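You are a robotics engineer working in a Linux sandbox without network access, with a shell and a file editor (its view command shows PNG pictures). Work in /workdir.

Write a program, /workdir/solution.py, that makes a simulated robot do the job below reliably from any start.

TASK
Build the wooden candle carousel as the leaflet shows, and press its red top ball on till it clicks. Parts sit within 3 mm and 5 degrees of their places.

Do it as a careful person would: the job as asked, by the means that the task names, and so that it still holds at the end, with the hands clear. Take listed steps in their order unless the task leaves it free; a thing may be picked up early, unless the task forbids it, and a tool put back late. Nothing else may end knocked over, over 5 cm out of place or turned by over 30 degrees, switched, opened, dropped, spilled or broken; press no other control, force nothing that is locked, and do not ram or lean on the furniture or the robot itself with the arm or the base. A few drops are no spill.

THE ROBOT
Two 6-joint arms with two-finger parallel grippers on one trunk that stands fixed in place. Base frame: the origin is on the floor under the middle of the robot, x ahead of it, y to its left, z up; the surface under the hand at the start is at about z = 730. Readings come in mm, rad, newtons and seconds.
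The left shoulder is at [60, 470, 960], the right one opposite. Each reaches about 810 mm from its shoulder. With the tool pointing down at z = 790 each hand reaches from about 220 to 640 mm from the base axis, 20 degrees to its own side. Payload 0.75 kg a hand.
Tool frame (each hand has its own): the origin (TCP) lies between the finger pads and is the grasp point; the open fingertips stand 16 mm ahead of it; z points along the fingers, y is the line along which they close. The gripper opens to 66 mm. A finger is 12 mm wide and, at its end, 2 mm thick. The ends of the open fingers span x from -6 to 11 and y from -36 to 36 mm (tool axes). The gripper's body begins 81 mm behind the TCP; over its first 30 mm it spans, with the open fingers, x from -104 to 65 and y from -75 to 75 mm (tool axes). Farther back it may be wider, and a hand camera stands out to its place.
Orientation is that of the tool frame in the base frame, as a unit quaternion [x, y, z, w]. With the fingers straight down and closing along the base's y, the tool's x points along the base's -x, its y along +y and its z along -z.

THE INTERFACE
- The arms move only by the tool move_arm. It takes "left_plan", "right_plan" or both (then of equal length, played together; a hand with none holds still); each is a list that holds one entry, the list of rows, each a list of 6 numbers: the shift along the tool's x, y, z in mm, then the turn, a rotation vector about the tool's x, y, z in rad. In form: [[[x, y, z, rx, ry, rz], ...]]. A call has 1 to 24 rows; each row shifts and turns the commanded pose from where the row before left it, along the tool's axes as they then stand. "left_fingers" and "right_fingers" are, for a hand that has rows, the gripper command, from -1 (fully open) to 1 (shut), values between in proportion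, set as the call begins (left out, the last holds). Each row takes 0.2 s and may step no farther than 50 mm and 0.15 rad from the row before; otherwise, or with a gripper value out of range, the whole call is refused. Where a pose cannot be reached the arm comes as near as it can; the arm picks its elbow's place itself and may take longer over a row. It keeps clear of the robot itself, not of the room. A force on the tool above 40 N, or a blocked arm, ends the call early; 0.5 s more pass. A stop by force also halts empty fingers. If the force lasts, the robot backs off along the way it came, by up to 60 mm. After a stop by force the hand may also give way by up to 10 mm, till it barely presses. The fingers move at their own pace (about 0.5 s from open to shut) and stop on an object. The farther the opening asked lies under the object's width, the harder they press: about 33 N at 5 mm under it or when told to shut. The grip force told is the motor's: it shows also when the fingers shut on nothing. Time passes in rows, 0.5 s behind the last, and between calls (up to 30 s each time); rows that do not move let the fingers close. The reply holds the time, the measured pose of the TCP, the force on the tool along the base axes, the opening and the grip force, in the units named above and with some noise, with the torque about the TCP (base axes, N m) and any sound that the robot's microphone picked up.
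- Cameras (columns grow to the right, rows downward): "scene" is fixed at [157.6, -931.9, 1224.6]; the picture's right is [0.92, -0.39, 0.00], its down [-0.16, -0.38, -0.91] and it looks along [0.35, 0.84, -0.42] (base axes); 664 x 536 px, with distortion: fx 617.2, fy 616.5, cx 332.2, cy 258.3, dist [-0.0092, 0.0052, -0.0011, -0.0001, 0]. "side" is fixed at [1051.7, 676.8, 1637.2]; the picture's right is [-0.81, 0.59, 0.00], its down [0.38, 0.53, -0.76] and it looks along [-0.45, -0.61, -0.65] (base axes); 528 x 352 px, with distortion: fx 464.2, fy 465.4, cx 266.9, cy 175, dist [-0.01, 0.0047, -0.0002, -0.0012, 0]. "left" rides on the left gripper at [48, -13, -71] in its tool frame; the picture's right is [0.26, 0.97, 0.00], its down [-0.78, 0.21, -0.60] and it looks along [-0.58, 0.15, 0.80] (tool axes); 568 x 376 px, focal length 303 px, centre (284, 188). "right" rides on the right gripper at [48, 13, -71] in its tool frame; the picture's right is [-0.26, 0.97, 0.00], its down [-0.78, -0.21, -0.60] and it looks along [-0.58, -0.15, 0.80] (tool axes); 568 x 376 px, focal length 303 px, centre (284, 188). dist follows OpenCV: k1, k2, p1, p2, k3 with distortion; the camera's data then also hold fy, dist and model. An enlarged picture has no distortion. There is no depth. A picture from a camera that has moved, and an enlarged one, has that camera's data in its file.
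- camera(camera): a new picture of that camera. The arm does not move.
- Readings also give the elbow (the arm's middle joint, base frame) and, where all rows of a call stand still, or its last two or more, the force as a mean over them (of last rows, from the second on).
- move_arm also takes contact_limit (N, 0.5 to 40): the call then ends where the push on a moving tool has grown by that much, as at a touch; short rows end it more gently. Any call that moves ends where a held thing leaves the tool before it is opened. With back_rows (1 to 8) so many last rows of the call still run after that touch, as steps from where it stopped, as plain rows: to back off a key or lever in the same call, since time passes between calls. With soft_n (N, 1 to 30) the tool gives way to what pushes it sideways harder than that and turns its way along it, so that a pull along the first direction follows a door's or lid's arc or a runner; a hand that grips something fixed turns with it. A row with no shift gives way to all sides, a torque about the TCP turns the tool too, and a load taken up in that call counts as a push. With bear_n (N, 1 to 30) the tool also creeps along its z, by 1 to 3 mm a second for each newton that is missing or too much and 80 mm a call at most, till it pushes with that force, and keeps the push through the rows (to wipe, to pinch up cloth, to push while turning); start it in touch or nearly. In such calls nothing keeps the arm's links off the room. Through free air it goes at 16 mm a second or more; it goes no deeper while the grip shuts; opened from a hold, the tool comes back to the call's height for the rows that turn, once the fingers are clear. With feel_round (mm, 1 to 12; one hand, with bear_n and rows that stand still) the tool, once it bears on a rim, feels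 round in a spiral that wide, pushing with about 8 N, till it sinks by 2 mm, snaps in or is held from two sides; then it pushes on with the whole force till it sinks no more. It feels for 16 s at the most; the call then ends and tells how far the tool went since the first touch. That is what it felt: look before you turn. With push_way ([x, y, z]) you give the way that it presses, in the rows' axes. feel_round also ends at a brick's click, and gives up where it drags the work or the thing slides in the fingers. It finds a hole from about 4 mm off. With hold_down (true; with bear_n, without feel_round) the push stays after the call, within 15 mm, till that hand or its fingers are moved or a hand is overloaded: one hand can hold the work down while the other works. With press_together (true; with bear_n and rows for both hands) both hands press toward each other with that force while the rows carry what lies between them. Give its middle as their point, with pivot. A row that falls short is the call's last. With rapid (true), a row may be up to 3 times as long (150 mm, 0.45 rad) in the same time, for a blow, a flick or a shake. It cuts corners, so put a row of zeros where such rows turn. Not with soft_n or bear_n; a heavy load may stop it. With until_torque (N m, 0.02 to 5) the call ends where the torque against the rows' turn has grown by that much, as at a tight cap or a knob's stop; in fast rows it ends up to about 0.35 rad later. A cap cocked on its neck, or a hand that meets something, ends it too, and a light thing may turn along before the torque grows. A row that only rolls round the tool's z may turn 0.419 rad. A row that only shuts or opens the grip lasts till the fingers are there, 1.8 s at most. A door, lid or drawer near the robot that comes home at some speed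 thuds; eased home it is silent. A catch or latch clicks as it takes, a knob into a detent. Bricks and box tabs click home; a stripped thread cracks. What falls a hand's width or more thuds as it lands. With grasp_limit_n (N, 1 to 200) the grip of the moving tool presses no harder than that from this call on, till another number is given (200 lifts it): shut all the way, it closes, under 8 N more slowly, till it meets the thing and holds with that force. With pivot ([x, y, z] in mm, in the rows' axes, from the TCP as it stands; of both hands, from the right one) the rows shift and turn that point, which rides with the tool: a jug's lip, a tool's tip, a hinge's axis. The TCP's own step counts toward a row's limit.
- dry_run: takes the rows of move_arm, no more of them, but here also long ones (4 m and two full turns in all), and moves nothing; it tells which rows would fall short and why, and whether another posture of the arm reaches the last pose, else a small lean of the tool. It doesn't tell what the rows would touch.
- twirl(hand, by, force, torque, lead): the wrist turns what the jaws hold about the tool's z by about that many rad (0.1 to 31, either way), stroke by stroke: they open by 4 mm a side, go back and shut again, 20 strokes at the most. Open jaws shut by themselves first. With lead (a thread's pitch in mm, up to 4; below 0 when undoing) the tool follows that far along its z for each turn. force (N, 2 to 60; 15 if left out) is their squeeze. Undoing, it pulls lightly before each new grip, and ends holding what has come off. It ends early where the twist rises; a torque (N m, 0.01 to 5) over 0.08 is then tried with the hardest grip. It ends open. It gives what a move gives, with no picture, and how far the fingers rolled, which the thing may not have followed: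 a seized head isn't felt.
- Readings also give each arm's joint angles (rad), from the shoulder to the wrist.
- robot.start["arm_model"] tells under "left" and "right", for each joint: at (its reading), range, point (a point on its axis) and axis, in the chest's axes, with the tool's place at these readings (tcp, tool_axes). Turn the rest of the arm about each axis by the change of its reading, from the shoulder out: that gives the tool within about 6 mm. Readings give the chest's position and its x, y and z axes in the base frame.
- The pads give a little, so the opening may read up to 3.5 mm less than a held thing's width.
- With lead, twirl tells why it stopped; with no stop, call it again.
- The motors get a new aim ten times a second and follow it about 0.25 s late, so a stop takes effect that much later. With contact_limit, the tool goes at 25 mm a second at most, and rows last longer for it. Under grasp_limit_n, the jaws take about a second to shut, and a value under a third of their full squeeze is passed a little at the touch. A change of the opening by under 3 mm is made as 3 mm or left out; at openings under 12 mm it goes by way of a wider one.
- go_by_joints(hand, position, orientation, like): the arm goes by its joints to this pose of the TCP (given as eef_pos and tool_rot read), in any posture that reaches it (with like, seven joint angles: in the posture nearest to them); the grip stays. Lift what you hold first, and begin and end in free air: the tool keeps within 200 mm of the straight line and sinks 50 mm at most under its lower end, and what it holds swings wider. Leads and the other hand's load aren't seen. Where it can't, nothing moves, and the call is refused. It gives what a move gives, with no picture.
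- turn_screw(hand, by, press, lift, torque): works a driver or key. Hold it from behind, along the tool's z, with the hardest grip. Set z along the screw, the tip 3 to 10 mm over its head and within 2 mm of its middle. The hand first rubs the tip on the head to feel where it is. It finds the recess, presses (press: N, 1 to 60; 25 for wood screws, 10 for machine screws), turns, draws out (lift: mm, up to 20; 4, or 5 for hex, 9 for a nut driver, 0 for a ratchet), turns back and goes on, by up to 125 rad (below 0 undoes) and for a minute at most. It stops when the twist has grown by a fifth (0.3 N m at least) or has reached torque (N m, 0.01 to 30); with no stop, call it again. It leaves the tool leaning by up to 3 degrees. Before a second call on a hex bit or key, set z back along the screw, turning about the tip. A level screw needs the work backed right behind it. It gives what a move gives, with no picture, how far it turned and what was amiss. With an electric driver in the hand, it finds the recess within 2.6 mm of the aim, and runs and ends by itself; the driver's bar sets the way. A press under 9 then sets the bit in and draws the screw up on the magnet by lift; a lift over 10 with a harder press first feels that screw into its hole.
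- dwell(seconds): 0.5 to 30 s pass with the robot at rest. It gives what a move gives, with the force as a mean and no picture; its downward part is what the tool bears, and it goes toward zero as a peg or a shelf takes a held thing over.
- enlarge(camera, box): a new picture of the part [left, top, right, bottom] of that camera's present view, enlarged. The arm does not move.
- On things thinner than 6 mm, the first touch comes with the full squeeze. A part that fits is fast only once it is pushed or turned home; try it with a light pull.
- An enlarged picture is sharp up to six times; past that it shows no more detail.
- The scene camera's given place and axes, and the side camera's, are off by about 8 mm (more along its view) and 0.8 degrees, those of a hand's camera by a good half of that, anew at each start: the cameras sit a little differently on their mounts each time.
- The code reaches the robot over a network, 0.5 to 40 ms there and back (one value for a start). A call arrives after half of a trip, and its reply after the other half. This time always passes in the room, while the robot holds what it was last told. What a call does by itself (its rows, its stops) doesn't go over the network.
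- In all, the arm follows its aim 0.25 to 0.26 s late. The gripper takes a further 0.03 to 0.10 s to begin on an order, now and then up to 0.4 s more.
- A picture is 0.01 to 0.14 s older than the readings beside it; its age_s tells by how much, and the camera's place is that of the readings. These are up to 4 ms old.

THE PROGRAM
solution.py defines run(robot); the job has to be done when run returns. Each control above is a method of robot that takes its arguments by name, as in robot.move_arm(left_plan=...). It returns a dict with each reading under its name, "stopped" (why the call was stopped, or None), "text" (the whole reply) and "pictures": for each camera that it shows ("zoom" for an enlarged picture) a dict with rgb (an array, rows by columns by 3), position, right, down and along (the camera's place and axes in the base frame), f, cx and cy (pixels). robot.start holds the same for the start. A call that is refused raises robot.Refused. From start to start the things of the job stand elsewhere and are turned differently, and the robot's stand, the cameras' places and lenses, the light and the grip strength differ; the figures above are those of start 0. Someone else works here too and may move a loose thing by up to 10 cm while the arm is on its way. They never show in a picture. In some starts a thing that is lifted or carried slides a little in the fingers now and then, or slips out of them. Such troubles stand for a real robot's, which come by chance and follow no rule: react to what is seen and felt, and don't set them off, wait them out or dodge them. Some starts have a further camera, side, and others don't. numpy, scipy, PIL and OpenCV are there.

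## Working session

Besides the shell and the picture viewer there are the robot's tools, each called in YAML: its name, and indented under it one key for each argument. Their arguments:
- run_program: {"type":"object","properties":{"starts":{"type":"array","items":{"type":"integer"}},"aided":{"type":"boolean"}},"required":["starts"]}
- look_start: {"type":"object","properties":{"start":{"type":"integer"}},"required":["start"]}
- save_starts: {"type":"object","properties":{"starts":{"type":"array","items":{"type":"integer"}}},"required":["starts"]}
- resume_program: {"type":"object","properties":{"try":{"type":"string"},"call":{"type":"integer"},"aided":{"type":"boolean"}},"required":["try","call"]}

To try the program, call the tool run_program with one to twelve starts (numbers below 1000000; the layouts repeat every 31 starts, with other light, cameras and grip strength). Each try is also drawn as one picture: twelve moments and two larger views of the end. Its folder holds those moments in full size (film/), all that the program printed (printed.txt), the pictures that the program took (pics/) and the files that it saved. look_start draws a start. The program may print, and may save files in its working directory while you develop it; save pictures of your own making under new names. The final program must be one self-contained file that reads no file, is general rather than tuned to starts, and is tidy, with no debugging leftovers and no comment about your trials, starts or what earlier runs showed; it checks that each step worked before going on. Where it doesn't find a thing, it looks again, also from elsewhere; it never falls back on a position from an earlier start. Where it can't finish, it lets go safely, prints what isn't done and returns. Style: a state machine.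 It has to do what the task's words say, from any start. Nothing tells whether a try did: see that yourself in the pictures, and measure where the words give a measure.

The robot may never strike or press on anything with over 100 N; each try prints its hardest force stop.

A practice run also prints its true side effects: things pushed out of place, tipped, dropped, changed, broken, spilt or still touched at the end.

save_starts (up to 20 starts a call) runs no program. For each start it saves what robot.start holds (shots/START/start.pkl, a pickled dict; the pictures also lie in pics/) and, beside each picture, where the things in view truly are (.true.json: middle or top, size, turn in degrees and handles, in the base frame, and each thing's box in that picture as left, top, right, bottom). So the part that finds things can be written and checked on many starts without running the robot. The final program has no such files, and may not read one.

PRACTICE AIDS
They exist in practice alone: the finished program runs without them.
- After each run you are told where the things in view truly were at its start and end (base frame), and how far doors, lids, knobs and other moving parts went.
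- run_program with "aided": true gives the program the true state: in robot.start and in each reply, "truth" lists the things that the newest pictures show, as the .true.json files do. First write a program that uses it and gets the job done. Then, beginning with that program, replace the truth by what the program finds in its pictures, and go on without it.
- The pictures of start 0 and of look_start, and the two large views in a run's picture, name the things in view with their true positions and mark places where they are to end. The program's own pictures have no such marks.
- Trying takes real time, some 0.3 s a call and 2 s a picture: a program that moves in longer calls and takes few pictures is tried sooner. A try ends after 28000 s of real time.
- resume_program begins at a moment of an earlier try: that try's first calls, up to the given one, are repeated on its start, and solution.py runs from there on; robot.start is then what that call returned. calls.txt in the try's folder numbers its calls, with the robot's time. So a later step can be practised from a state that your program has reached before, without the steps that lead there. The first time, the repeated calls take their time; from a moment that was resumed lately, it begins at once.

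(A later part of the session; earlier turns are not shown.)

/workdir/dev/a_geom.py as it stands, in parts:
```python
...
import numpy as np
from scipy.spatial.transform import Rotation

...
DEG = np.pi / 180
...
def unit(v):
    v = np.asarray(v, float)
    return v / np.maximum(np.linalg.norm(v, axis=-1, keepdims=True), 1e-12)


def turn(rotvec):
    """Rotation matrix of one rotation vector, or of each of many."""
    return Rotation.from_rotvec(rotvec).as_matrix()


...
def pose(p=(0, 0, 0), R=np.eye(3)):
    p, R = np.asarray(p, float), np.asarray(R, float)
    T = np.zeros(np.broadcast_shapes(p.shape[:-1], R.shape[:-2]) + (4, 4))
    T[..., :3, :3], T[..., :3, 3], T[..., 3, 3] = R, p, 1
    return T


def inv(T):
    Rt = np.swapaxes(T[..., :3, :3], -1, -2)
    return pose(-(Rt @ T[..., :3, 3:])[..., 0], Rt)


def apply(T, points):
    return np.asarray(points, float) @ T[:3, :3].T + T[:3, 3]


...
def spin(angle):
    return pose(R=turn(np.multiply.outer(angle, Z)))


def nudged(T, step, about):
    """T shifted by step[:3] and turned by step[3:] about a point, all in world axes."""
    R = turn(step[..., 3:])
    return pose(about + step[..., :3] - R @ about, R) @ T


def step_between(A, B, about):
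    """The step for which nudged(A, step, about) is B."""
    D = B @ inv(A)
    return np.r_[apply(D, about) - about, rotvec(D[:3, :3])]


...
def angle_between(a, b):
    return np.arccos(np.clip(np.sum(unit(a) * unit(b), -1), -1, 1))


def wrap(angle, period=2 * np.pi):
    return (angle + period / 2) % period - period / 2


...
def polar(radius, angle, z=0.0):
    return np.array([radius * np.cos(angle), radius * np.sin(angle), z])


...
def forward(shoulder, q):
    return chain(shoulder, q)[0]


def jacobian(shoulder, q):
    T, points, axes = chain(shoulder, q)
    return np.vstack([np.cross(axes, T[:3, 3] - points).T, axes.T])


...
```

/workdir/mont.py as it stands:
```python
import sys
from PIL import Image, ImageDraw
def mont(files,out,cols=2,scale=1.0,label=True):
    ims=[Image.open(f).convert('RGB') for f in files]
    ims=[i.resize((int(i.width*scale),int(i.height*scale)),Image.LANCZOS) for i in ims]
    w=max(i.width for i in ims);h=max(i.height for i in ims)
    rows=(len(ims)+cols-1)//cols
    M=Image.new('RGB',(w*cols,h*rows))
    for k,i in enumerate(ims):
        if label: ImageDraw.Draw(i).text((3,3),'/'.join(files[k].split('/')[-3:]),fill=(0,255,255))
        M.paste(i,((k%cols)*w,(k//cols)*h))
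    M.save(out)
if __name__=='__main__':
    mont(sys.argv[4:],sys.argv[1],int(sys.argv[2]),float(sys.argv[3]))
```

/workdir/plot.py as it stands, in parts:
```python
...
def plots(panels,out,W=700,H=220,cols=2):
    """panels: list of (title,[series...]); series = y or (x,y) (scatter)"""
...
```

View /workdir/tmp/a.png

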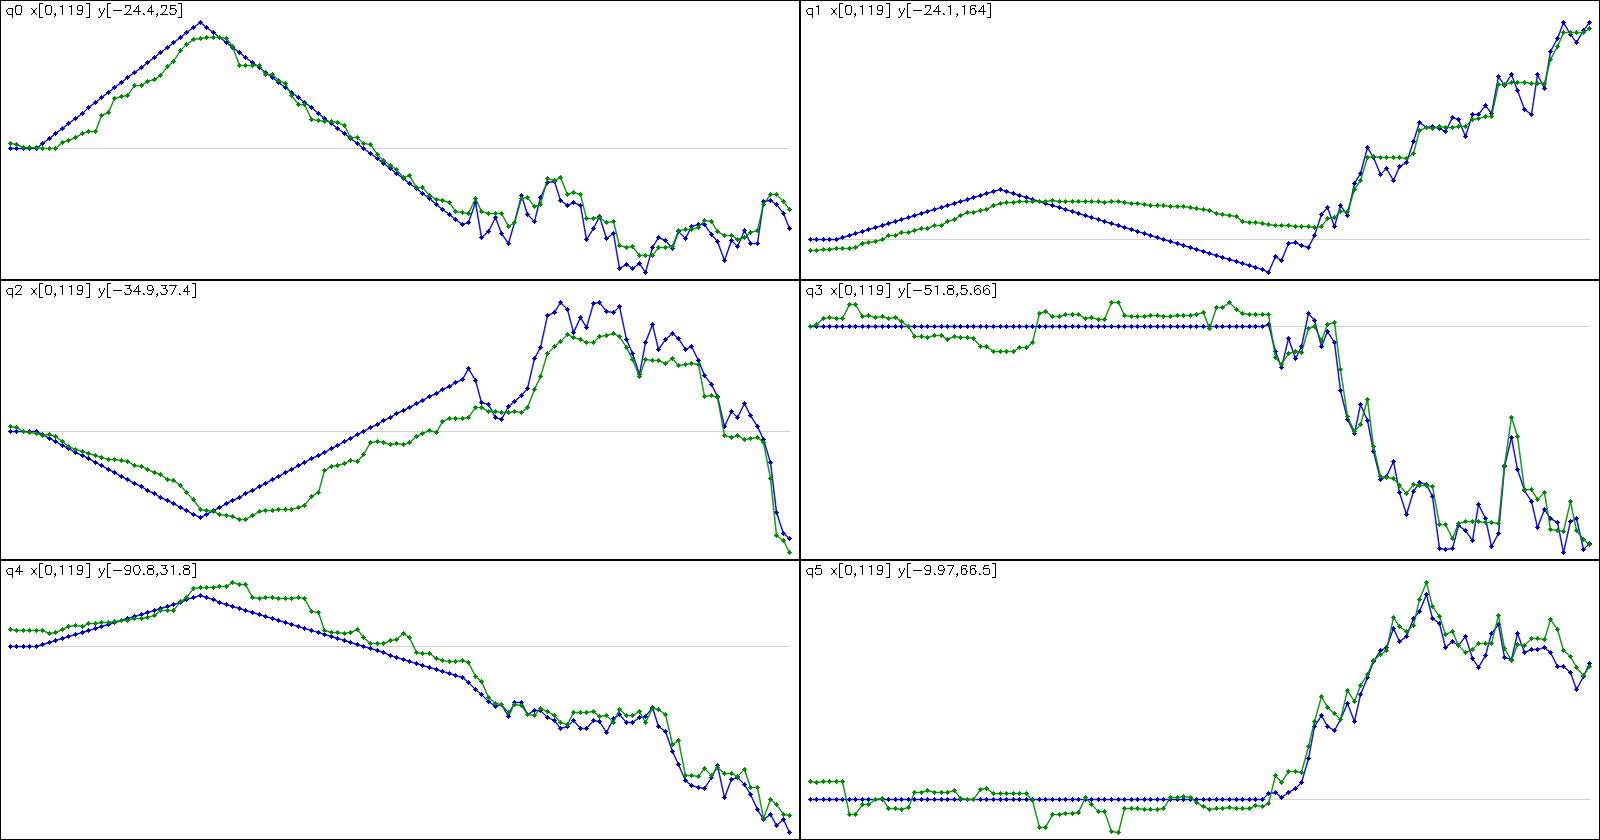

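```bash
cd /workdir; python3 - <<'E'
import pickle,numpy as np,sys
sys.path.insert(0,'dev')
from a_geom import *
from plot import plots
L=pickle.load(open('runs/007_start0/walk.pkl','rb'))
c=np.array([l[0] for l in L]);m=np.array([l[1] for l in L])
S=np.array([60,-470,960.])
C=forward(S,c);M=forward(S,m);R=turn(Z*c[0,0])
E=np.array([step_between(a,b,a[:3,3]) for a,b in zip(C,M)]);E=np.c_[E[:,:3]@R,E[:,3:]@R*1000]
F=np.array([l[2]['right_wrist_force'] for l in L])@R
Mo=np.array([l[2]['right_moment'] for l in L])
tau=np.array([jacobian(S,q).T@np.r_[np.array(l[2]['right_wrist_force'])/1000,l[2]['right_moment']] for q,l in zip(m,L)])
plots([(n,[E[:,j]]) for j,n in enumerate(['radial','tang','z','rot radial','rot tang','rot z'])]+[('tau%d vs err'%j,[((m-c)[:,j]*1000,tau[:,j])]) for j in range(6)],'tmp/a.png',W=560,H=220,cols=3)
print([l[2]['time_s'] for l in L[:20]])
E
```

```text
[3.1, 4.0, 4.9, 5.8, 6.7, 7.6, 8.5, 9.4, 10.3, 11.2, 12.1, 13.0, 13.9, 14.9, 15.8, 16.7, 17.6, 18.5, 19.4, 20.3]
```

View /workdir/tmp/a.png

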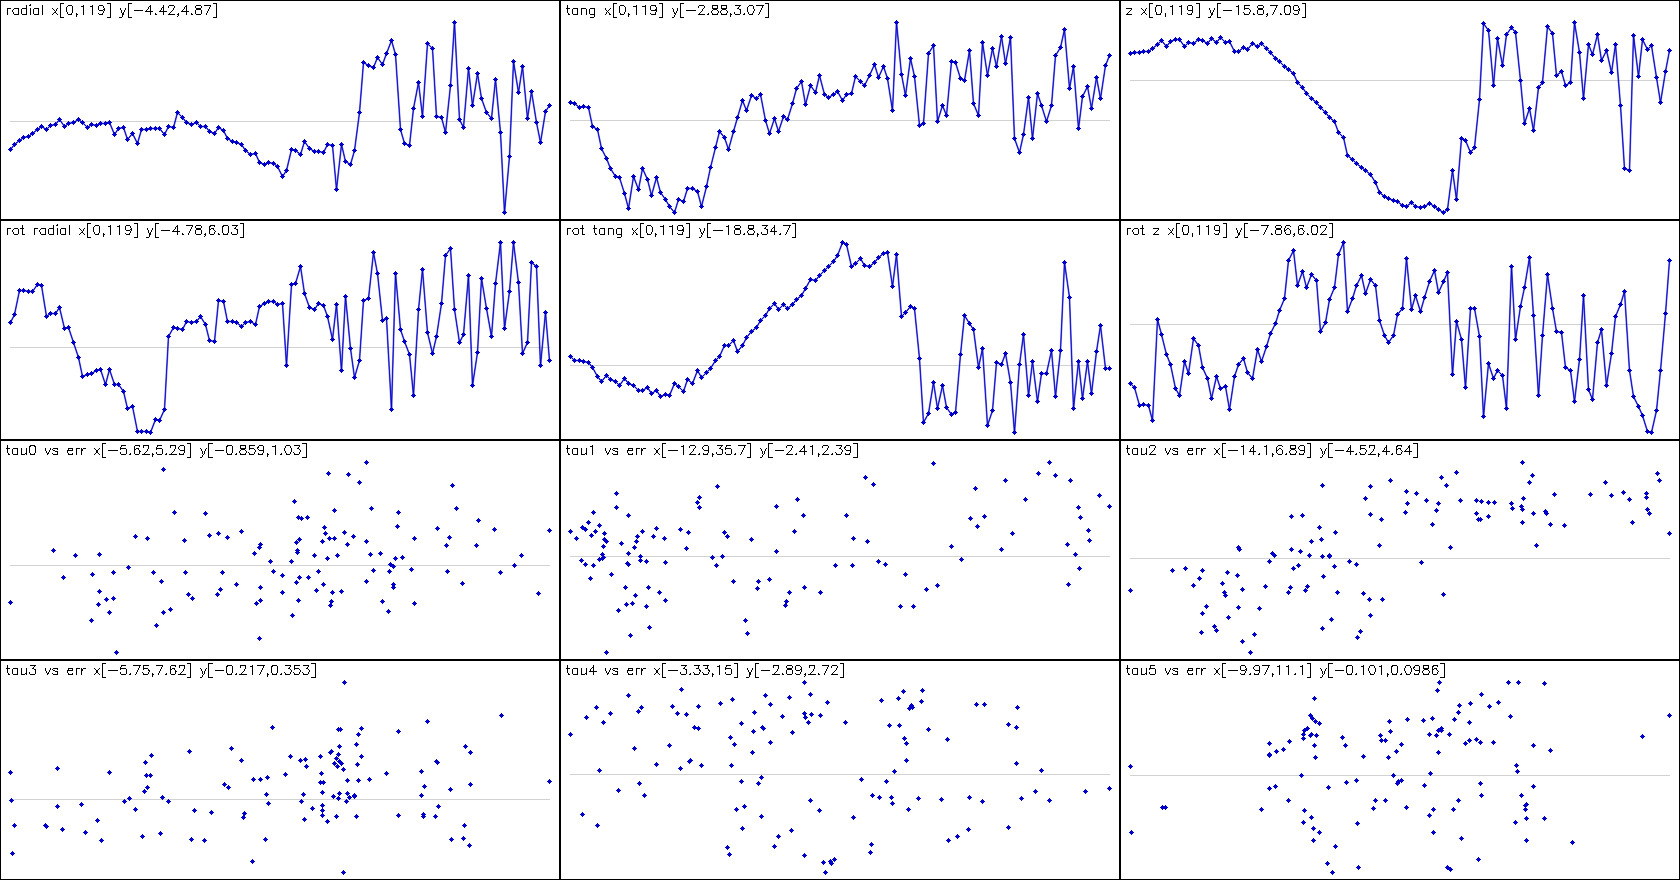

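```bash
cd /workdir
python3 mont.py tmp/a.png 5 0.66 shots/{1..19}/pics/000_left.png shots/9/pics/000_right.png
```

```text
(no output)
```

View /workdir/tmp/a.png

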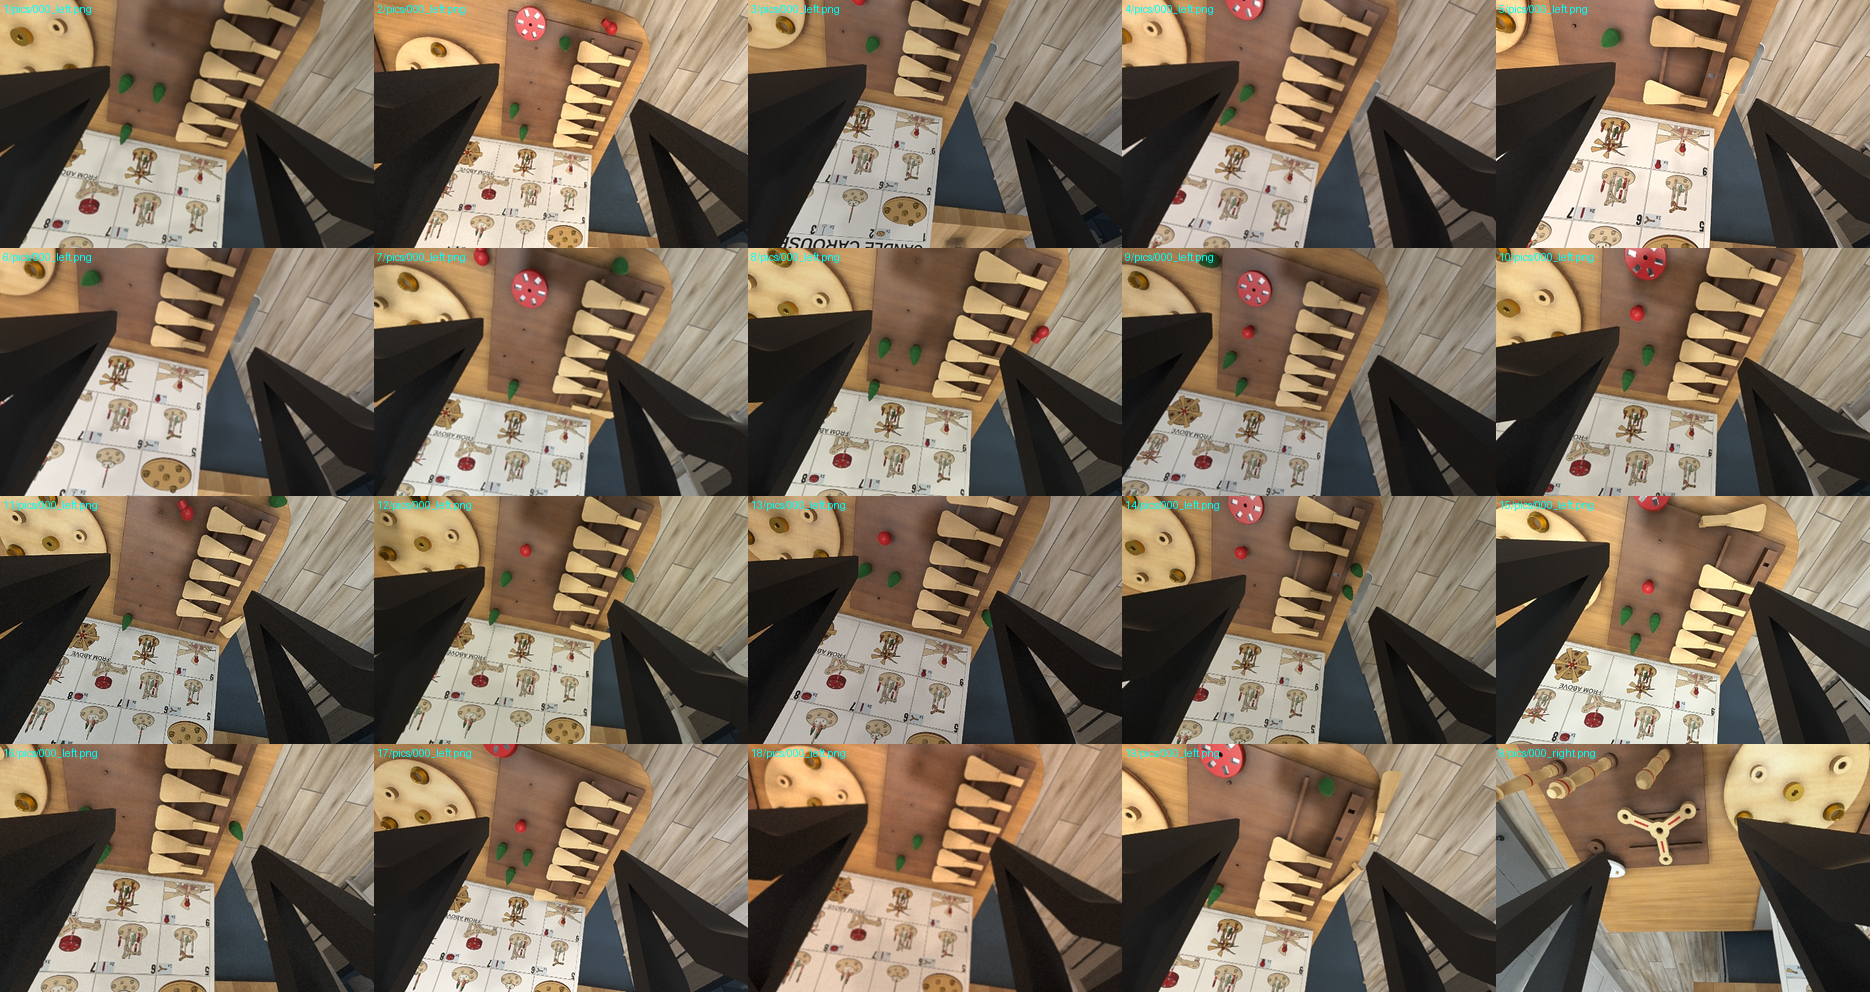

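```bash
cd /workdir; sed -i 's/^from scipy.spatial.transform import Rotation/from scipy.spatial import ConvexHull\nfrom scipy.spatial.transform import Rotation/' dev/a_geom.py
cat > dev/b_shape.py <<'E'


# ---------------------------------------------------------------- shapes

ANY, WOOD, BRASS, WHITE, BLACK, GREEN, RED = range(7)      # paints, the least telling first
OUTLINE, CREASE = 1, 2                                      # when an edge shows


class Shape:
    """A rigid thing: the edges it may show, and the solids that hide what lies behind it."""

    def __init__(self):
        self.edges = np.zeros((0, 16))    # point, tangent, two face normals, length, kind, two paints
        self.cones = np.zeros((0, 6))     # x, y, z0, z1, r0, r1
        self.hulls = []                   # planes of convex solids
        self.skin = np.zeros((0, 3))      # points all over the surface

    def _add(self, p, t, n1, n2, length, kind, paint1, paint2):
        """Face 1 lies left of the tangent, seen from outside."""
        rows = np.empty((len(p), 16))
        rows[:, :3], rows[:, 3:6], rows[:, 6:9], rows[:, 9:12] = p, t, n1, n2
        rows[:, 12], rows[:, 13], rows[:, 14], rows[:, 15] = length, kind, paint1, paint2
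        self.edges = np.vstack([self.edges, rows])

    def line(self, a, b, n1, n2, kind, paint1, paint2, pitch=1.0):
        a, b = np.asarray(a, float), np.asarray(b, float)
        length = np.linalg.norm(b - a)
        n = int(length / pitch) + 1
        self._add(a + np.outer((np.arange(n) + 0.5) / n, b - a), unit(b - a), n1, n2, length / n, kind, paint1, paint2)

    def patch(self, corners, normal, inside, outside):
        """A painted patch or a hole's mouth; the corners run anticlockwise about the normal."""
        for a, b in zip(corners, np.roll(corners, -1, 0)):
            self.line(a, b, normal, normal, CREASE, inside, outside, 0.7)
        return self

    def lathe(self, profile, paint, at=(0, 0), sides=40, crease=40 * DEG):
        """A turned piece. Profile rows (r, z[, paint up to the next row]) run from below over the outside."""
        rz = np.array([row[:2] for row in profile], float)
        paints = [row[2] if len(row) > 2 else paint for row in profile]
        along = unit(np.diff(rz, axis=0))
        normals = np.c_[along[:, 1], -along[:, 0]]
        angles = np.arange(sides) * 2 * np.pi / sides
        half = np.pi / sides

        def ring(r, z, offset=0.0):
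            return np.c_[r * np.cos(angles + offset), r * np.sin(angles + offset), np.full(sides, z)]

        centre = np.array([at[0], at[1], 0.0])
        for i, ((r0, z0), (r1, z1)) in enumerate(zip(rz, rz[1:])):
            length = np.hypot(r1 - r0, z1 - z0)
            if z1 > z0:
                self.cones = np.vstack([self.cones, [at[0], at[1], z0, z1, r0, r1]])
                n = int(length / 1.5) + 1
                for s in (np.arange(n) + 0.5) / n:
                    self._add(centre + ring(r0 + s * (r1 - r0), z0 + s * (z1 - z0)), ring(*along[i]),
                              ring(*normals[i], -half), ring(*normals[i], half), length / n, OUTLINE, paints[i], paints[i])
            if i and r0 > 0:
                sharp = angle_between(along[i - 1], along[i]) > crease or paints[i - 1] != paints[i]
                self._add(centre + ring(r0, z0), ring(1, 0, np.pi / 2), ring(*normals[i]), ring(*normals[i - 1]),
                          2 * half * r0, OUTLINE | CREASE * sharp, paints[i], paints[i - 1])
        arc = np.r_[0, np.cumsum(np.linalg.norm(np.diff(rz, axis=0), axis=1))]
        for s in np.linspace(0, arc[-1], int(arc[-1] / 4) + 2):
            r, z = np.interp(s, arc, rz[:, 0]), np.interp(s, arc, rz[:, 1])
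            count = int(2 * np.pi * r / 4) + 1
            self.skin = np.vstack([self.skin, centre + [polar(r, 2 * np.pi * k / count, z) for k in range(count)]])
        return self

    def solid(self, corners, paint, crease=50 * DEG, pitch=1.0):
        """The convex solid round some corners."""
        corners = np.asarray(corners, float)
        hull = ConvexHull(corners)
        planes = hull.equations
        self.hulls.append(planes[np.unique(planes.round(5) + 0.0, axis=0, return_index=True)[1]])
        for i, (facet, neighbours) in enumerate(zip(hull.simplices, hull.neighbors)):
            for k, j in enumerate(neighbours):
                bend = angle_between(planes[i, :3], planes[j, :3])
                if j > i and bend > 1e-3:
                    a, b = corners[np.delete(facet, k)]
                    if np.cross(planes[i, :3], b - a) @ (corners[facet[k]] - a) < 0:
                        a, b = b, a
                    self.line(a, b, planes[i, :3], planes[j, :3], OUTLINE | CREASE * (bend > crease), paint, paint, pitch)
            n = int(np.linalg.norm(corners[facet] - corners[np.roll(facet, 1)], axis=1).max() / (4 * pitch)) + 1
            mix = np.array([(a, b, n - a - b) for a in range(n + 1) for b in range(n + 1 - a)]) / n
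            self.skin = np.vstack([self.skin, mix @ corners[facet]])
        self.skin = self.skin[np.unique((self.skin / (3 * pitch)).round(), axis=0, return_index=True)[1]]
        return self

    def bar(self, low, high, bevel, paint, T=np.eye(4)):
        """A box with rounded edges, placed by T."""
        middle, half = np.add(low, high) / 2, np.subtract(high, low) / 2
        signs = np.array(np.meshgrid(*[[-1, 1]] * 3)).reshape(3, -1).T
        self.solid(apply(T, np.vstack([middle + signs * (half - bevel * (1 - axis)) for axis in np.eye(3)])), paint)
        for k, (i, j) in enumerate([(1, 2), (2, 0), (0, 1)]):
            for si, sj in signs[:4, [0, 2]]:
                n1, n2 = si * np.eye(3)[i], sj * np.eye(3)[j]
                mid, run = middle + (n1 + n2) * (half - bevel / 2 + 0.02), np.cross(n1, n2) * (half[k] - 2 * bevel)
                self.line(*apply(T, [mid - run, mid + run]), T[:3, :3] @ n1, T[:3, :3] @ n2, CREASE, paint, paint)
        return self

    def inside(self, points, margin=0.0):
        """For each point and each solid, whether the point lies in the solid grown by the margin."""
        x, y, z0, z1, r0, r1 = self.cones.T
        z = points[:, 2:]
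        radius = r0 + np.clip((z - z0) / (z1 - z0), 0, 1) * (r1 - r0)
        found = [(z > z0 - margin) & (z < z1 + margin) & (np.hypot(points[:, :1] - x, points[:, 1:2] - y) < radius + margin)]
        found += [((points @ h[:, :3].T + h[:, 3]).max(1) < margin)[:, None] for h in self.hulls]
        return np.hstack(found)

    def done(self):
        self.low, self.high = self.edges[:, :3].min(0), self.edges[:, :3].max(0)
        self.middle = (self.low + self.high) / 2
        self.radius = np.linalg.norm(self.edges[:, :3] - self.middle, axis=1).max()
        return self

    def showing(self, eye):
        """The edges that face the eye, as point, tangent (own face on its left), length and paint."""
        E = self.edges
        look = eye - E[:, :3]
        front1, front2 = np.einsum("ij,ij->i", look, E[:, 6:9]) > 0, np.einsum("ij,ij->i", look, E[:, 9:12]) > 0
        kind = E[:, 13].astype(int)
        keep = ((front1 != front2) & (kind & OUTLINE > 0)) | (front1 & front2 & (kind & CREASE > 0))
        E, front1, front2 = E[keep], front1[keep], front2[keep]
        first = front1 & (~front2 | (E[:, 14] >= E[:, 15]))
        faint = front1 & front2 & (E[:, 14] == E[:, 15])
        return (E[:, :3], E[:, 3:6] * np.where(first, 1, -1)[:, None], E[:, 12],
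                np.where(first, E[:, 14], E[:, 15]).astype(int), faint)

    def hides(self, eye, points, grow=0.0):
        """Which points this shape, grown by so many mm, hides from the eye (all in its own frame)."""
        hidden = np.zeros(len(points), bool)
        d = points - eye
        nearest = np.clip(d @ (self.middle - eye) / np.einsum("ij,ij->i", d, d), 0, 1)
        near = np.linalg.norm(eye + nearest[:, None] * d - self.middle, axis=1) < self.radius + abs(grow)
        d = d[near] + 1e-9
        if not len(d):
            return hidden
        end = 1 - (0.6 + max(grow, 0)) / np.linalg.norm(d, axis=1)
        hit = np.zeros(len(d), bool)
        if len(self.cones):
            x, y, z0, z1, r0, r1 = self.cones.T
            dx, dy, dz = d[:, :1], d[:, 1:2], d[:, 2:]
            ta, tb = (z0 - eye[2]) / dz, (z1 - eye[2]) / dz
            ta, tb = np.maximum(np.minimum(ta, tb), 0), np.minimum(np.maximum(ta, tb), end[:, None])
            slope = (r1 - r0) / (z1 - z0)
            ox, oy, ro, rd = eye[0] - x, eye[1] - y, r0 + slope * (eye[2] - z0) + grow, slope * dz
            vertex = -(ox * dx + oy * dy - ro * rd) / (dx * dx + dy * dy - rd * rd + 1e-9)
            for t in (ta, tb, np.minimum(np.maximum(vertex, ta), tb)):
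                hit |= ((ta < tb) & (np.hypot(ox + t * dx, oy + t * dy) < ro + t * rd)).any(1)
        for planes in self.hulls:
            rate = d @ planes[:, :3].T
            t = (grow - planes[:, :3] @ eye - planes[:, 3]) / rate
            hit |= np.where(rate < 0, t, 0).max(1).clip(0) < np.minimum(np.where(rate > 0, t, 1).min(1), end)
        hidden[near] = hit
        return hidden
E
cat > dev/d_vision.py <<'E'


# ---------------------------------------------------------------- vision

class Body:
    """Something with a pose in the room: a part, a piece of furniture or a camera."""

    def __init__(self, name, shape, T):
        self.name, self.shape, self.T = name, shape, np.array(T)

    @property
    def p(self):
        return self.T[:3, 3]

    @property
    def up(self):
        return self.T[:3, 2]

    @property
    def middle(self):
        return self.p if self.shape is None else apply(self.T, self.shape.middle)


class Prior:
    """How far a body may lie from where it is thought to be: spreads in mm and rad, about a point."""

    def __init__(self, body, shift, tilt, about=None, T=None, axes=np.eye(3)):
        self.body, self.T = body, np.array(body.T if T is None else T)
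        self.about = np.array(apply(self.T @ inv(body.T), body.middle) if about is None else about)
        self.root = np.kron(np.eye(2), axes) * np.r_[shift * np.ones(3), tilt * np.ones(3)]

    def draw(self, count, rng):
        return nudged(self.T, rng.normal(size=(count, 6)) @ self.root.T, self.about)


def paint_maps(rgb):
    """For each paint, how well each pixel's colour suits it, from 0 to 1."""
    r, g, b = np.moveaxis(rgb, 2, 0) + 2.0
    top = np.maximum(np.maximum(r, g), b)

    def rises(v, low, high):
        return np.clip((v - low) / (high - low), 0, 1)

    gr, bg = g / r, b / g
    lit = rises(top, 45, 75)
    maps = {ANY: rises(np.maximum(top, 3 * (top - np.minimum(np.minimum(r, g), b))), 45, 75),
            WOOD: lit * rises(gr, 0.55, 0.66) * rises(gr, 1.1, 1.02) * np.maximum(rises(bg, 0.95, 0.87), rises(g, 225, 245)),
            BRASS: rises(top, 25, 45) * rises(bg, 0.9, 0.75) * rises(gr, 0.35, 0.5),
            WHITE: rises(top, 70, 110) * rises(b / r, 0.6, 0.72),
            BLACK: rises(top, 105, 70) * rises(b / r, 0.5, 0.65) * rises(gr, 1.4, 1.25),
            GREEN: rises(gr, 1.1, 1.35) * rises(bg, 0.95, 0.82),
            RED: rises(gr, 0.58, 0.47) * rises(bg, 0.62, 0.78) * rises(r, 35, 55)}
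    return np.array([maps[k] for k in range(len(maps))], np.float32)


class View:
    """One picture, and the camera (a Body: x right, y down, z ahead) that took it."""

    def __init__(self, picture, camera):
        self.camera, self.f = camera, picture["f"]
        self.centre = np.array([picture["cx"], picture["cy"]]) - 0.5
        self.rgb = cv2.GaussianBlur(np.asarray(picture["rgb"], np.float32), (0, 0), 0.9)
        self.size = np.array(self.rgb.shape[1::-1])
        self.paint = paint_maps(self.rgb)
        self.blind = np.zeros(self.rgb.shape[:2], bool)
        self._edge_distance = None

    def project(self, points):
        local = (points - self.camera.p) @ self.camera.T[:3, :3]
        depth = np.maximum(local[..., 2], 1.0)
        return self.centre + self.f * local[..., :2] / depth[..., None], depth

    def rays(self, uv):
        uv = (np.asarray(uv, float) - self.centre) / self.f
        return np.concatenate([uv, np.ones(uv.shape[:-1] + (1,))], -1) @ self.camera.T[:3, :3].T

    def on_level(self, uv, z):
        rays = self.rays(uv)
        return self.camera.p + rays * ((z - self.camera.p[2]) / rays[..., 2:])

    def cell(self, uv):
        """Row and column of each pixel, and whether it can be seen."""
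        col, row = np.moveaxis(np.clip(uv + 0.5, 0, self.size - 1).astype(int), -1, 0)
        return row, col, np.all((uv > 2) & (uv < self.size - 3), -1) & ~self.blind[row, col]

    def edge_distance(self):
        """For 8 directions, each pixel's distance from the nearest edge that faces that way."""
        if self._edge_distance is None:
            image = cv2.GaussianBlur(self.rgb, (0, 0), 1.0)
            gx, gy = cv2.Sobel(image, cv2.CV_32F, 1, 0), cv2.Sobel(image, cv2.CV_32F, 0, 1)
            best = np.argmax(gx * gx + gy * gy, 2)[..., None]
            gx, gy = np.take_along_axis(gx, best, 2)[..., 0], np.take_along_axis(gy, best, 2)[..., 0]
            edges = cv2.Canny(gx.astype(np.int16), gy.astype(np.int16), 11, 22, L2gradient=True) > 0
            way = np.arctan2(gy, gx)
            self._edge_distance = np.array([
                cv2.distanceTransform((~(edges & (abs(wrap(way - k * np.pi / 8, np.pi)) < 0.33))).astype(np.uint8), cv2.DIST_L2, 3)
                for k in range(8)])
        return self._edge_distance


class Contour:
    """The edges of a body that a view should show, sampled about evenly."""

    def __init__(self, view, body, others=(), count=300):
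        self.view, self.body = view, body
        eye = apply(inv(body.T), view.camera.p)
        local, tangent, length, paint, faint = body.shape.showing(eye)
        points = apply(body.T, local)
        uv, depth = view.project(points)
        run = (view.project(points + 0.01 * tangent @ body.T[:3, :3].T)[0] - uv) * 100
        length = length * np.linalg.norm(run, axis=1)
        keep = np.flatnonzero(view.cell(uv)[2] & (depth > 20))
        spacing = max(4.0, length[keep].sum() / count / 1.5)
        keep = keep[np.diff(np.r_[0, np.floor(np.cumsum(length[keep]) / spacing)]) > 0]
        keep = keep[~body.shape.hides(eye, local[keep], -0.12)]
        for other in others:
            if other is not body and len(keep):
                back = inv(other.T)
                keep = keep[~other.shape.hides(apply(back, view.camera.p), apply(back, points[keep]), 0.6)]
        self.local, self.paint, self.faint = local[keep], paint[keep], faint[keep]
        self.normal = unit(run[keep]) @ [[0, 1], [-1, 0]]
        self.span = np.maximum(length[keep], spacing)

    def __len__(self):
        return len(self.local)

    def scan(self, reach):
        """Looks along each normal for edges: the few best offsets from the present place, and their merits."""
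        view = self.view
        self.origin = view.project(apply(self.body.T, self.local))[0]
        offsets = np.arange(-reach - 4, reach + 5)
        line = self.origin[:, None] + offsets[:, None] * self.normal[:, None]
        side = (self.normal @ [[0, 1], [-1, 0]])[:, None]
        strips = [cv2.remap(view.rgb, (line + k * side).astype(np.float32), None, cv2.INTER_LINEAR,
                            borderMode=cv2.BORDER_REPLICATE) for k in (-1.5, 0, 1.5)]
        strip = sum(strips) / 3
        across = np.linalg.norm(strip[:, 2:] - strip[:, :-2], axis=2) / 2
        lengthwise = np.linalg.norm(strips[2] - strips[0], axis=2)[:, 1:-1] / 3
        before, here, after = across[:, 2:-4], across[:, 3:-3], across[:, 4:-2]
        row, col, seen = view.cell(line)
        suits = view.paint[self.paint[:, None], row, col]
        suits = np.maximum(suits[:, :-8], suits[:, 2:-6])
        merit = ((here > before) & (here >= after) & (here > 1.2)) * here / (here + 4.0)
        merit *= np.clip(1.6 - 2 * lengthwise[:, 3:-3] / (here + 0.5), 0, 1) * (0.1 + 0.9 * suits) * seen[:, 4:-4]
        offset = offsets[4:-4] + 0.5 * (before - after) / np.minimum(before - 2 * here + after, -1e-6)
        best = np.argsort(-merit, 1)[:, :4]
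        self.merit = np.take_along_axis(merit, best, 1)
        self.offset = np.where(self.merit > 0, np.take_along_axis(offset, best, 1), 0)

    def match(self, spread):
        """For each sample its world point, the miss (px) of the likeliest edge, and that match's weight."""
        points = apply(self.body.T, self.local)
        moved = np.einsum("ij,ij->i", self.view.project(points)[0] - self.origin, self.normal)
        miss = self.offset - moved[:, None]
        weight = self.merit / (1 + (miss / spread) ** 2) ** 2
        pick = np.arange(len(self)), np.argmax(self.merit / (1 + (miss / spread) ** 2), 1)
        return points, miss[pick], weight[pick]

    def slopes(self, points, about):
        """How each sample moves along its normal as the body is nudged about a point."""
        R, view = self.view.camera.T[:3, :3], self.view
        local = (points - view.camera.p) @ R
        lean = -np.einsum("ij,ij->i", self.normal, local[:, :2]) / local[:, 2]
        g = (np.c_[self.normal, lean] * (view.f / local[:, 2:])) @ R.T
        return np.c_[g, np.cross(points - about, g)]

    def agreement(self, within=1.6):
        """Length (px) of the clear edges that are found where they should be, and of all of them."""
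        self.scan(4)
        found = ((abs(self.offset) < within) & (self.merit > 0.25)).any(1)
        span = self.span * np.where(self.faint, 0.3, 1)
        return np.array([span[found].sum(), span.sum()])

    def rate(self, poses, spread):
        """How well the picture suits the body at each of many poses near its present one, from 0 to 1."""
        view = self.view
        uv = view.project(self.local @ np.swapaxes(poses[:, :3, :3], 1, 2) + poses[:, None, :3, 3])[0]
        way = np.round(np.arctan2(self.normal[:, 1], self.normal[:, 0]) * 8 / np.pi).astype(int) % 8
        row, col, seen = view.cell(uv)
        near = 1 / (1 + (view.edge_distance()[way, row, col] / spread) ** 2)
        row, col, _ = view.cell(uv - 3 * self.normal)
        score = np.where(seen, near * (0.2 + 0.8 * view.paint[self.paint, row, col]), 0.2)
        weight = np.where(self.faint, 0.4, 1)
        return score @ weight / weight.sum()


def contours(views, bodies, others, count=300):
    found = [Contour(view, body, others, count) for view in views for body in bodies]
    return [c for c in found if len(c) >= 6]


def refine(views, bodies, priors, others=(), reaches=(10, 5, 3)):
    """Moves the bodies and cameras that have priors until the edges of `bodies` match the pictures."""
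    slot = {id(prior.body): slice(6 * k, 6 * k + 6) for k, prior in enumerate(priors)}
    info = np.eye(6 * len(priors))
    for reach in reaches:
        seen = contours(views, bodies, others)
        for contour in seen:
            contour.scan(reach)
        for spread in np.geomspace(reach * 0.7, max(reach * 0.25, 0.7), 4):
            info, pull = np.zeros_like(info), np.zeros(len(info))
            for prior in priors:
                k, stiff = slot[id(prior.body)], np.linalg.inv(prior.root @ prior.root.T)
                info[k, k] += stiff
                pull[k] -= stiff @ step_between(prior.T, prior.body.T, prior.about)
            pivots = {id(p.body): apply(p.body.T @ inv(p.T), p.about) for p in priors}
            for contour in seen:
                points, miss, weight = contour.match(spread)
                weight = weight * np.where(contour.faint, 0.4, 1) / (4.0 * (1 + spread / 2))
                J = np.zeros((len(miss), len(info)))
                for body, sign in ((contour.body, 1), (contour.view.camera, -1)):
                    if id(body) in slot:
                        J[:, slot[id(body)]] = sign * contour.slopes(points, pivots[id(body)])
                info += J.T @ (J * weight[:, None])
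                pull += J.T @ (weight * miss)
            step = np.linalg.solve(info, pull)
            for prior in priors:
                prior.body.T = nudged(prior.body.T, step[slot[id(prior.body)]], pivots[id(prior.body)])
    spreads = np.linalg.inv(info)
    for prior in priors:
        prior.body.spread = spreads[slot[id(prior.body)], slot[id(prior.body)]]


def agreement(views, bodies, others=()):
    """The share of the bodies' edges that the pictures bear out, and their length in px."""
    found, length = sum((c.agreement() for c in contours(views, bodies, others)), np.zeros(2))
    return found / max(length, 1.0), length


def hunt(views, bodies, prior, others=(), draws=1200):
    """Moves one body or camera to the best place within its prior, by drawing ever closer guesses."""
    rng = np.random.default_rng(0)
    moving = prior.body
    moving.T = prior.T.copy()
    seen = contours(views, bodies, others, 110)
    if not seen:
        return 0.0
    sway = max(np.sqrt(np.mean(np.sum((c.slopes(apply(c.body.T, c.local), prior.about) @ prior.root) ** 2, 1))) for c in seen)
    steps, width = rng.normal(size=(draws, 6)), 1.0
    while True:
        change = nudged(np.eye(4), steps @ prior.root.T, prior.about)
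        if moving.shape is None:
            change = inv(change)
        spread = max(sway * width / 5, 2.0)
        score = sum(len(c) * c.rate(change @ c.body.T, spread) for c in seen) / sum(map(len, seen))
        order = np.argsort(0.003 * np.sum(steps ** 2, 1) - score)
        if sway * width < 5:
            moving.T = nudged(prior.T, prior.root @ steps[order[0]], prior.about)
            return score[order[0]]
        width *= 0.45
        kept = steps[order[:16]]
        steps = np.vstack([kept, np.repeat(kept, draws // 40, 0) + width * rng.normal(size=(16 * (draws // 40), 6))])
E
cat > dev/c_parts.py <<'E'


# ---------------------------------------------------------------- the parts (mm)

THIRDS = np.arange(3) * 120 * DEG
SIXTHS = np.arange(6) * 60 * DEG


def arc(r, z, radius, start, stop, n=4):
    return [(r + radius * np.cos(a), z + radius * np.sin(a)) for a in np.linspace(start, stop, n + 1) * DEG]
E
cat > dev/shapes_param.py <<'E'
PAR={}
PAR['base']=dict(R=95,H=14,fil=2.5,s0=5,s1=9,sr=58,so=9,sh=24,si=5.2,bo=10,bh=26,bi=4,cr=75,co=9.5,ch=29,ci=8.2,do=13.5,dh=15.2)
def mk_base(R,H,fil,s0,s1,sr,so,sh,si,bo,bh,bi,cr,co,ch,ci,do,dh):
    s=Shape().lathe([(0,0),(R-2,0),(R,2),(R,s0,RED),(R,s1)]+arc(R-fil,H-fil,fil,0,90)+[(0,H)],WOOD,sides=200)
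    s.lathe([(bo,H),(bo,bh),(bi,bh),(bi-1,bh-1)],BRASS)
    for a in THIRDS:
        s.lathe([(so,H),(so,sh),(si,sh),(si-1,sh-1)],WOOD,polar(sr,a))
        s.lathe([(do,H),(do,dh),(co,dh),(co,ch),(ci,ch),(ci-1,ch-1)],BRASS,polar(cr,a+np.pi))
    return s.done()
PAR['turntable']=dict(R=40,z0=10,z1=16,fil=1.5,sr=5,sh=156,pr=3,ph=181,gr=26,go=3,gh=23,lr=3)
def mk_turntable(R,z0,z1,fil,sr,sh,pr,ph,gr,go,gh,lr):
    s=Shape().lathe([(0,0),(lr-1,0),(lr,1),(lr,z0)],ANY,sides=24)
    s.lathe([(0,z0)]+arc(R-fil,z0+fil,fil,-90,0,3)+arc(R-fil,z1-fil,fil,0,90,3)+[(0,z1)],WHITE,sides=120)
    s.lathe([(sr,z1),(sr,sh),(pr,sh,ANY),(pr,ph-1,ANY),(pr-1,ph,ANY),(0,ph)],WOOD,sides=32,crease=60*DEG)
    for a in THIRDS: s.lathe([(go,z1),(go,gh-1),(go-1,gh),(0,gh)],WOOD,polar(gr,a),sides=24,crease=60*DEG)
    return s.done()
PAR['candle']=dict(R=7,h0=54,h1=63,r1=2,wr=0.5,H=70)
def mk_candle(R,h0,h1,r1,wr,H):
    return Shape().lathe([(0,0),(R-1,0),(R,1),(R,h0),(r1,h1),(0,h1)],RED,crease=60*DEG).done()
PAR['tree']=dict(tr=6.5,z0=9,r0=11,z1=21,r1=9.5,z2=33,r2=7.5,z3=45,r3=5,n1=6.5,n2=5,n3=3,H=58,b0=3)
def mk_tree(tr,z0,r0,z1,r1,z2,r2,z3,r3,n1,n2,n3,H,b0):
    return Shape().lathe([(0,0,ANY),(tr,0,ANY),(tr,z0),(r0-1,z0),(r0,z0+b0),(n1,z1),(r1,z1+0.01),(n2,z2),(r2,z2+0.01),(n3,z3),(r3,z3+0.01),(0,H)],GREEN).done()
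PAR['hub']=dict(R=27,H=18,c=1,hr=3,x0=12.5,x1=23,w=3.3)
def mk_hub(R,H,c,hr,x0,x1,w):
    s=Shape().lathe([(0,0),(R-c,0),(R,c),(R,H-c),(R-c,H),(hr,H,BLACK),(hr,H-5)],RED,sides=100,crease=60*DEG)
    for a in SIXTHS: s.patch(apply(spin(a),[(x0,-w,H),(x1,-w,H),(x1,w,H),(x0,w,H)]),Z,ANY,RED)
    return s.done()
PAR['ball']=dict(R=10,zc=21,nr=6.5,nh=11)
def mk_ball(R,zc,nr,nh):
    return Shape().lathe([(0,0),(nr,0),(nr,nh),(0,nh)],RED).lathe(arc(0,zc,R,-70,90,20),RED).done()
PAR['frame']=dict(R=58,ro=12,co=14,w=7.5,H=10,hi=5.3,ci=6.6,p0=20,p1=42,pw=2)
def mk_frame(R,ro,co,w,H,hi,ci,p0,p1,pw):
    s=Shape().lathe([(ci,0),(co,0),(co,H),(ci,H),(ci-1,H-1)],WOOD,sides=60)
    for a in THIRDS:
        s.lathe([(hi,0),(ro,0),(ro,H),(hi,H),(hi-1,H-1)],WOOD,polar(R,a),sides=60)
        s.bar((9,-w,0),(R-7,w,H),0.5,WOOD,spin(a))
        s.patch(apply(spin(a),[(p0,-pw,H),(p1,-pw,H),(p1,pw,H),(p0,pw,H)]),Z,RED,WOOD)
    p=s.edges[:,:3]*[1,1,0]+Z*H/2
    s.edges=s.edges[(s.inside(p,-0.7).sum(1)==0)|(s.edges[:,14]==RED)|(np.min([np.linalg.norm(p[:,:2]-c[:2],axis=1) for c in [0*Z]+[polar(R,a) for a in THIRDS]],0)<ci+0.2)]
    return s.done()
PAR['vane']=dict(x0=-6,x1=35,w=5,H=9,px=4,py=2.6,pd=11,b0=31,w0=7.5,b1=97,w1=21,cr=7,t=1.1,bz=4.5,pitch=30)
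def mk_vane(x0,x1,w,H,px,py,pd,b0,w0,b1,w1,cr,t,bz,pitch):
    s=Shape().bar((x0,-w,0),(x1,w,H),0.5,WOOD).bar((-px,-py,-pd),(px,py,1),0.4,WOOD)
    half=[(b0,w0)]+arc(b1-cr,w1-cr,cr,0,100,5)
    s.solid(apply(pose(Z*bz,turn(X*pitch*DEG)),[(x,sy*y,sz*t) for x,y in half for sy in(-1,1) for sz in(-1,1)]),WOOD)
    return s.done()
E
cat > devtools.py <<'E'
import pickle,glob,sys,time,os
import numpy as np, cv2
np.set_printoptions(suppress=True,linewidth=200,precision=3)
def load(*names):
    g={}
    for n in names: exec(compile(open('/workdir/dev/'+n+'.py').read(),'/workdir/dev/'+n+'.py','exec'),g)
    return g
def camT(p):
    T=np.eye(4);R=np.c_[p['right'],p['down'],p['along']];U,_,V=np.linalg.svd(R);T[:3,:3]=U@V;T[:3,3]=p['position'];return T
def draw(g,view,bodies,others=None,scale=1,text='',crop=None):
    im=np.clip(view.rgb,0,255).astype(np.uint8)[...,::-1].copy()
    im=cv2.resize(im,None,fx=scale,fy=scale,interpolation=cv2.INTER_CUBIC)
    for c in g['contours']([view],bodies,bodies if others is None else others,600):
        c.scan(4);ok=((abs(c.offset)<1.0)&(c.merit>0.25)).any(1)
        for u,o in zip(c.origin,ok): cv2.circle(im,tuple((((u+0.5)*scale-0.5)*16).astype(int)),16,(255,255,0) if o else (255,0,255),-1,cv2.LINE_AA,4)
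    cv2.putText(im,text,(3,14),0,0.5,(0,255,255),1)
    return im
def sheet(ims,out,cols=3):
    h=max(i.shape[0] for i in ims);w=max(i.shape[1] for i in ims);rows=(len(ims)+cols-1)//cols
    M=np.zeros((rows*h,cols*w,3),np.uint8)
    for k,i in enumerate(ims): M[k//cols*h:k//cols*h+i.shape[0],k%cols*w:k%cols*w+i.shape[1]]=i
    cv2.imwrite(out,M)
E
cat > tmp/v1.py <<'E'
from devtools import *
g=load('a_geom','b_shape','c_parts','d_vision','shapes_param');globals().update(g)
L=pickle.load(open('runs/005_start0/log.pkl','rb'))
print([(i,l['cam'],l['tag']) for i,l in enumerate(L)])
t=time.time();S={n:g['mk_'+n](**PAR[n]) for n in PAR};print('build',time.time()-t,{n:(len(s.edges),len(s.skin)) for n,s in S.items()})
base=Body('base',S['base'],pose((535,-150,730),turn(Z*0)))
ims=[]
for i in [0,10,11,12,13,14,15]:
    p=L[i]['pic'];cam=Body('c',None,camT(p));v=View(p,cam);T0=cam.T.copy()
    if i==0:
        ims.append(draw(g,v,[base]))
    t=time.time();sc=hunt([v],[base],Prior(cam,6,3*DEG if i else 1*DEG));t1=time.time()
    refine([v],[base],[Prior(cam,20,5*DEG)],reaches=(14,8,5,3));t2=time.time()
    print(i,sc,agreement([v],[base]),step_between(T0,cam.T,T0[:3,3])*[1,1,1,57,57,57],t1-t,t2-t1)
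    if i in (0,10,11,13,15): ims.append(draw(g,v,[base]))
sheet(ims,'tmp/a.png')
E
PYTHONPATH=. python3 tmp/v1.py
```

```text
Traceback (most recent call last):
  File "/workdir/tmp/v1.py", line 1, in <module>
    from devtools import *
  File "/workdir/devtools.py", line 2, in <module>
    import numpy as np, cv2
ModuleNotFoundError: No module named 'cv2'
```

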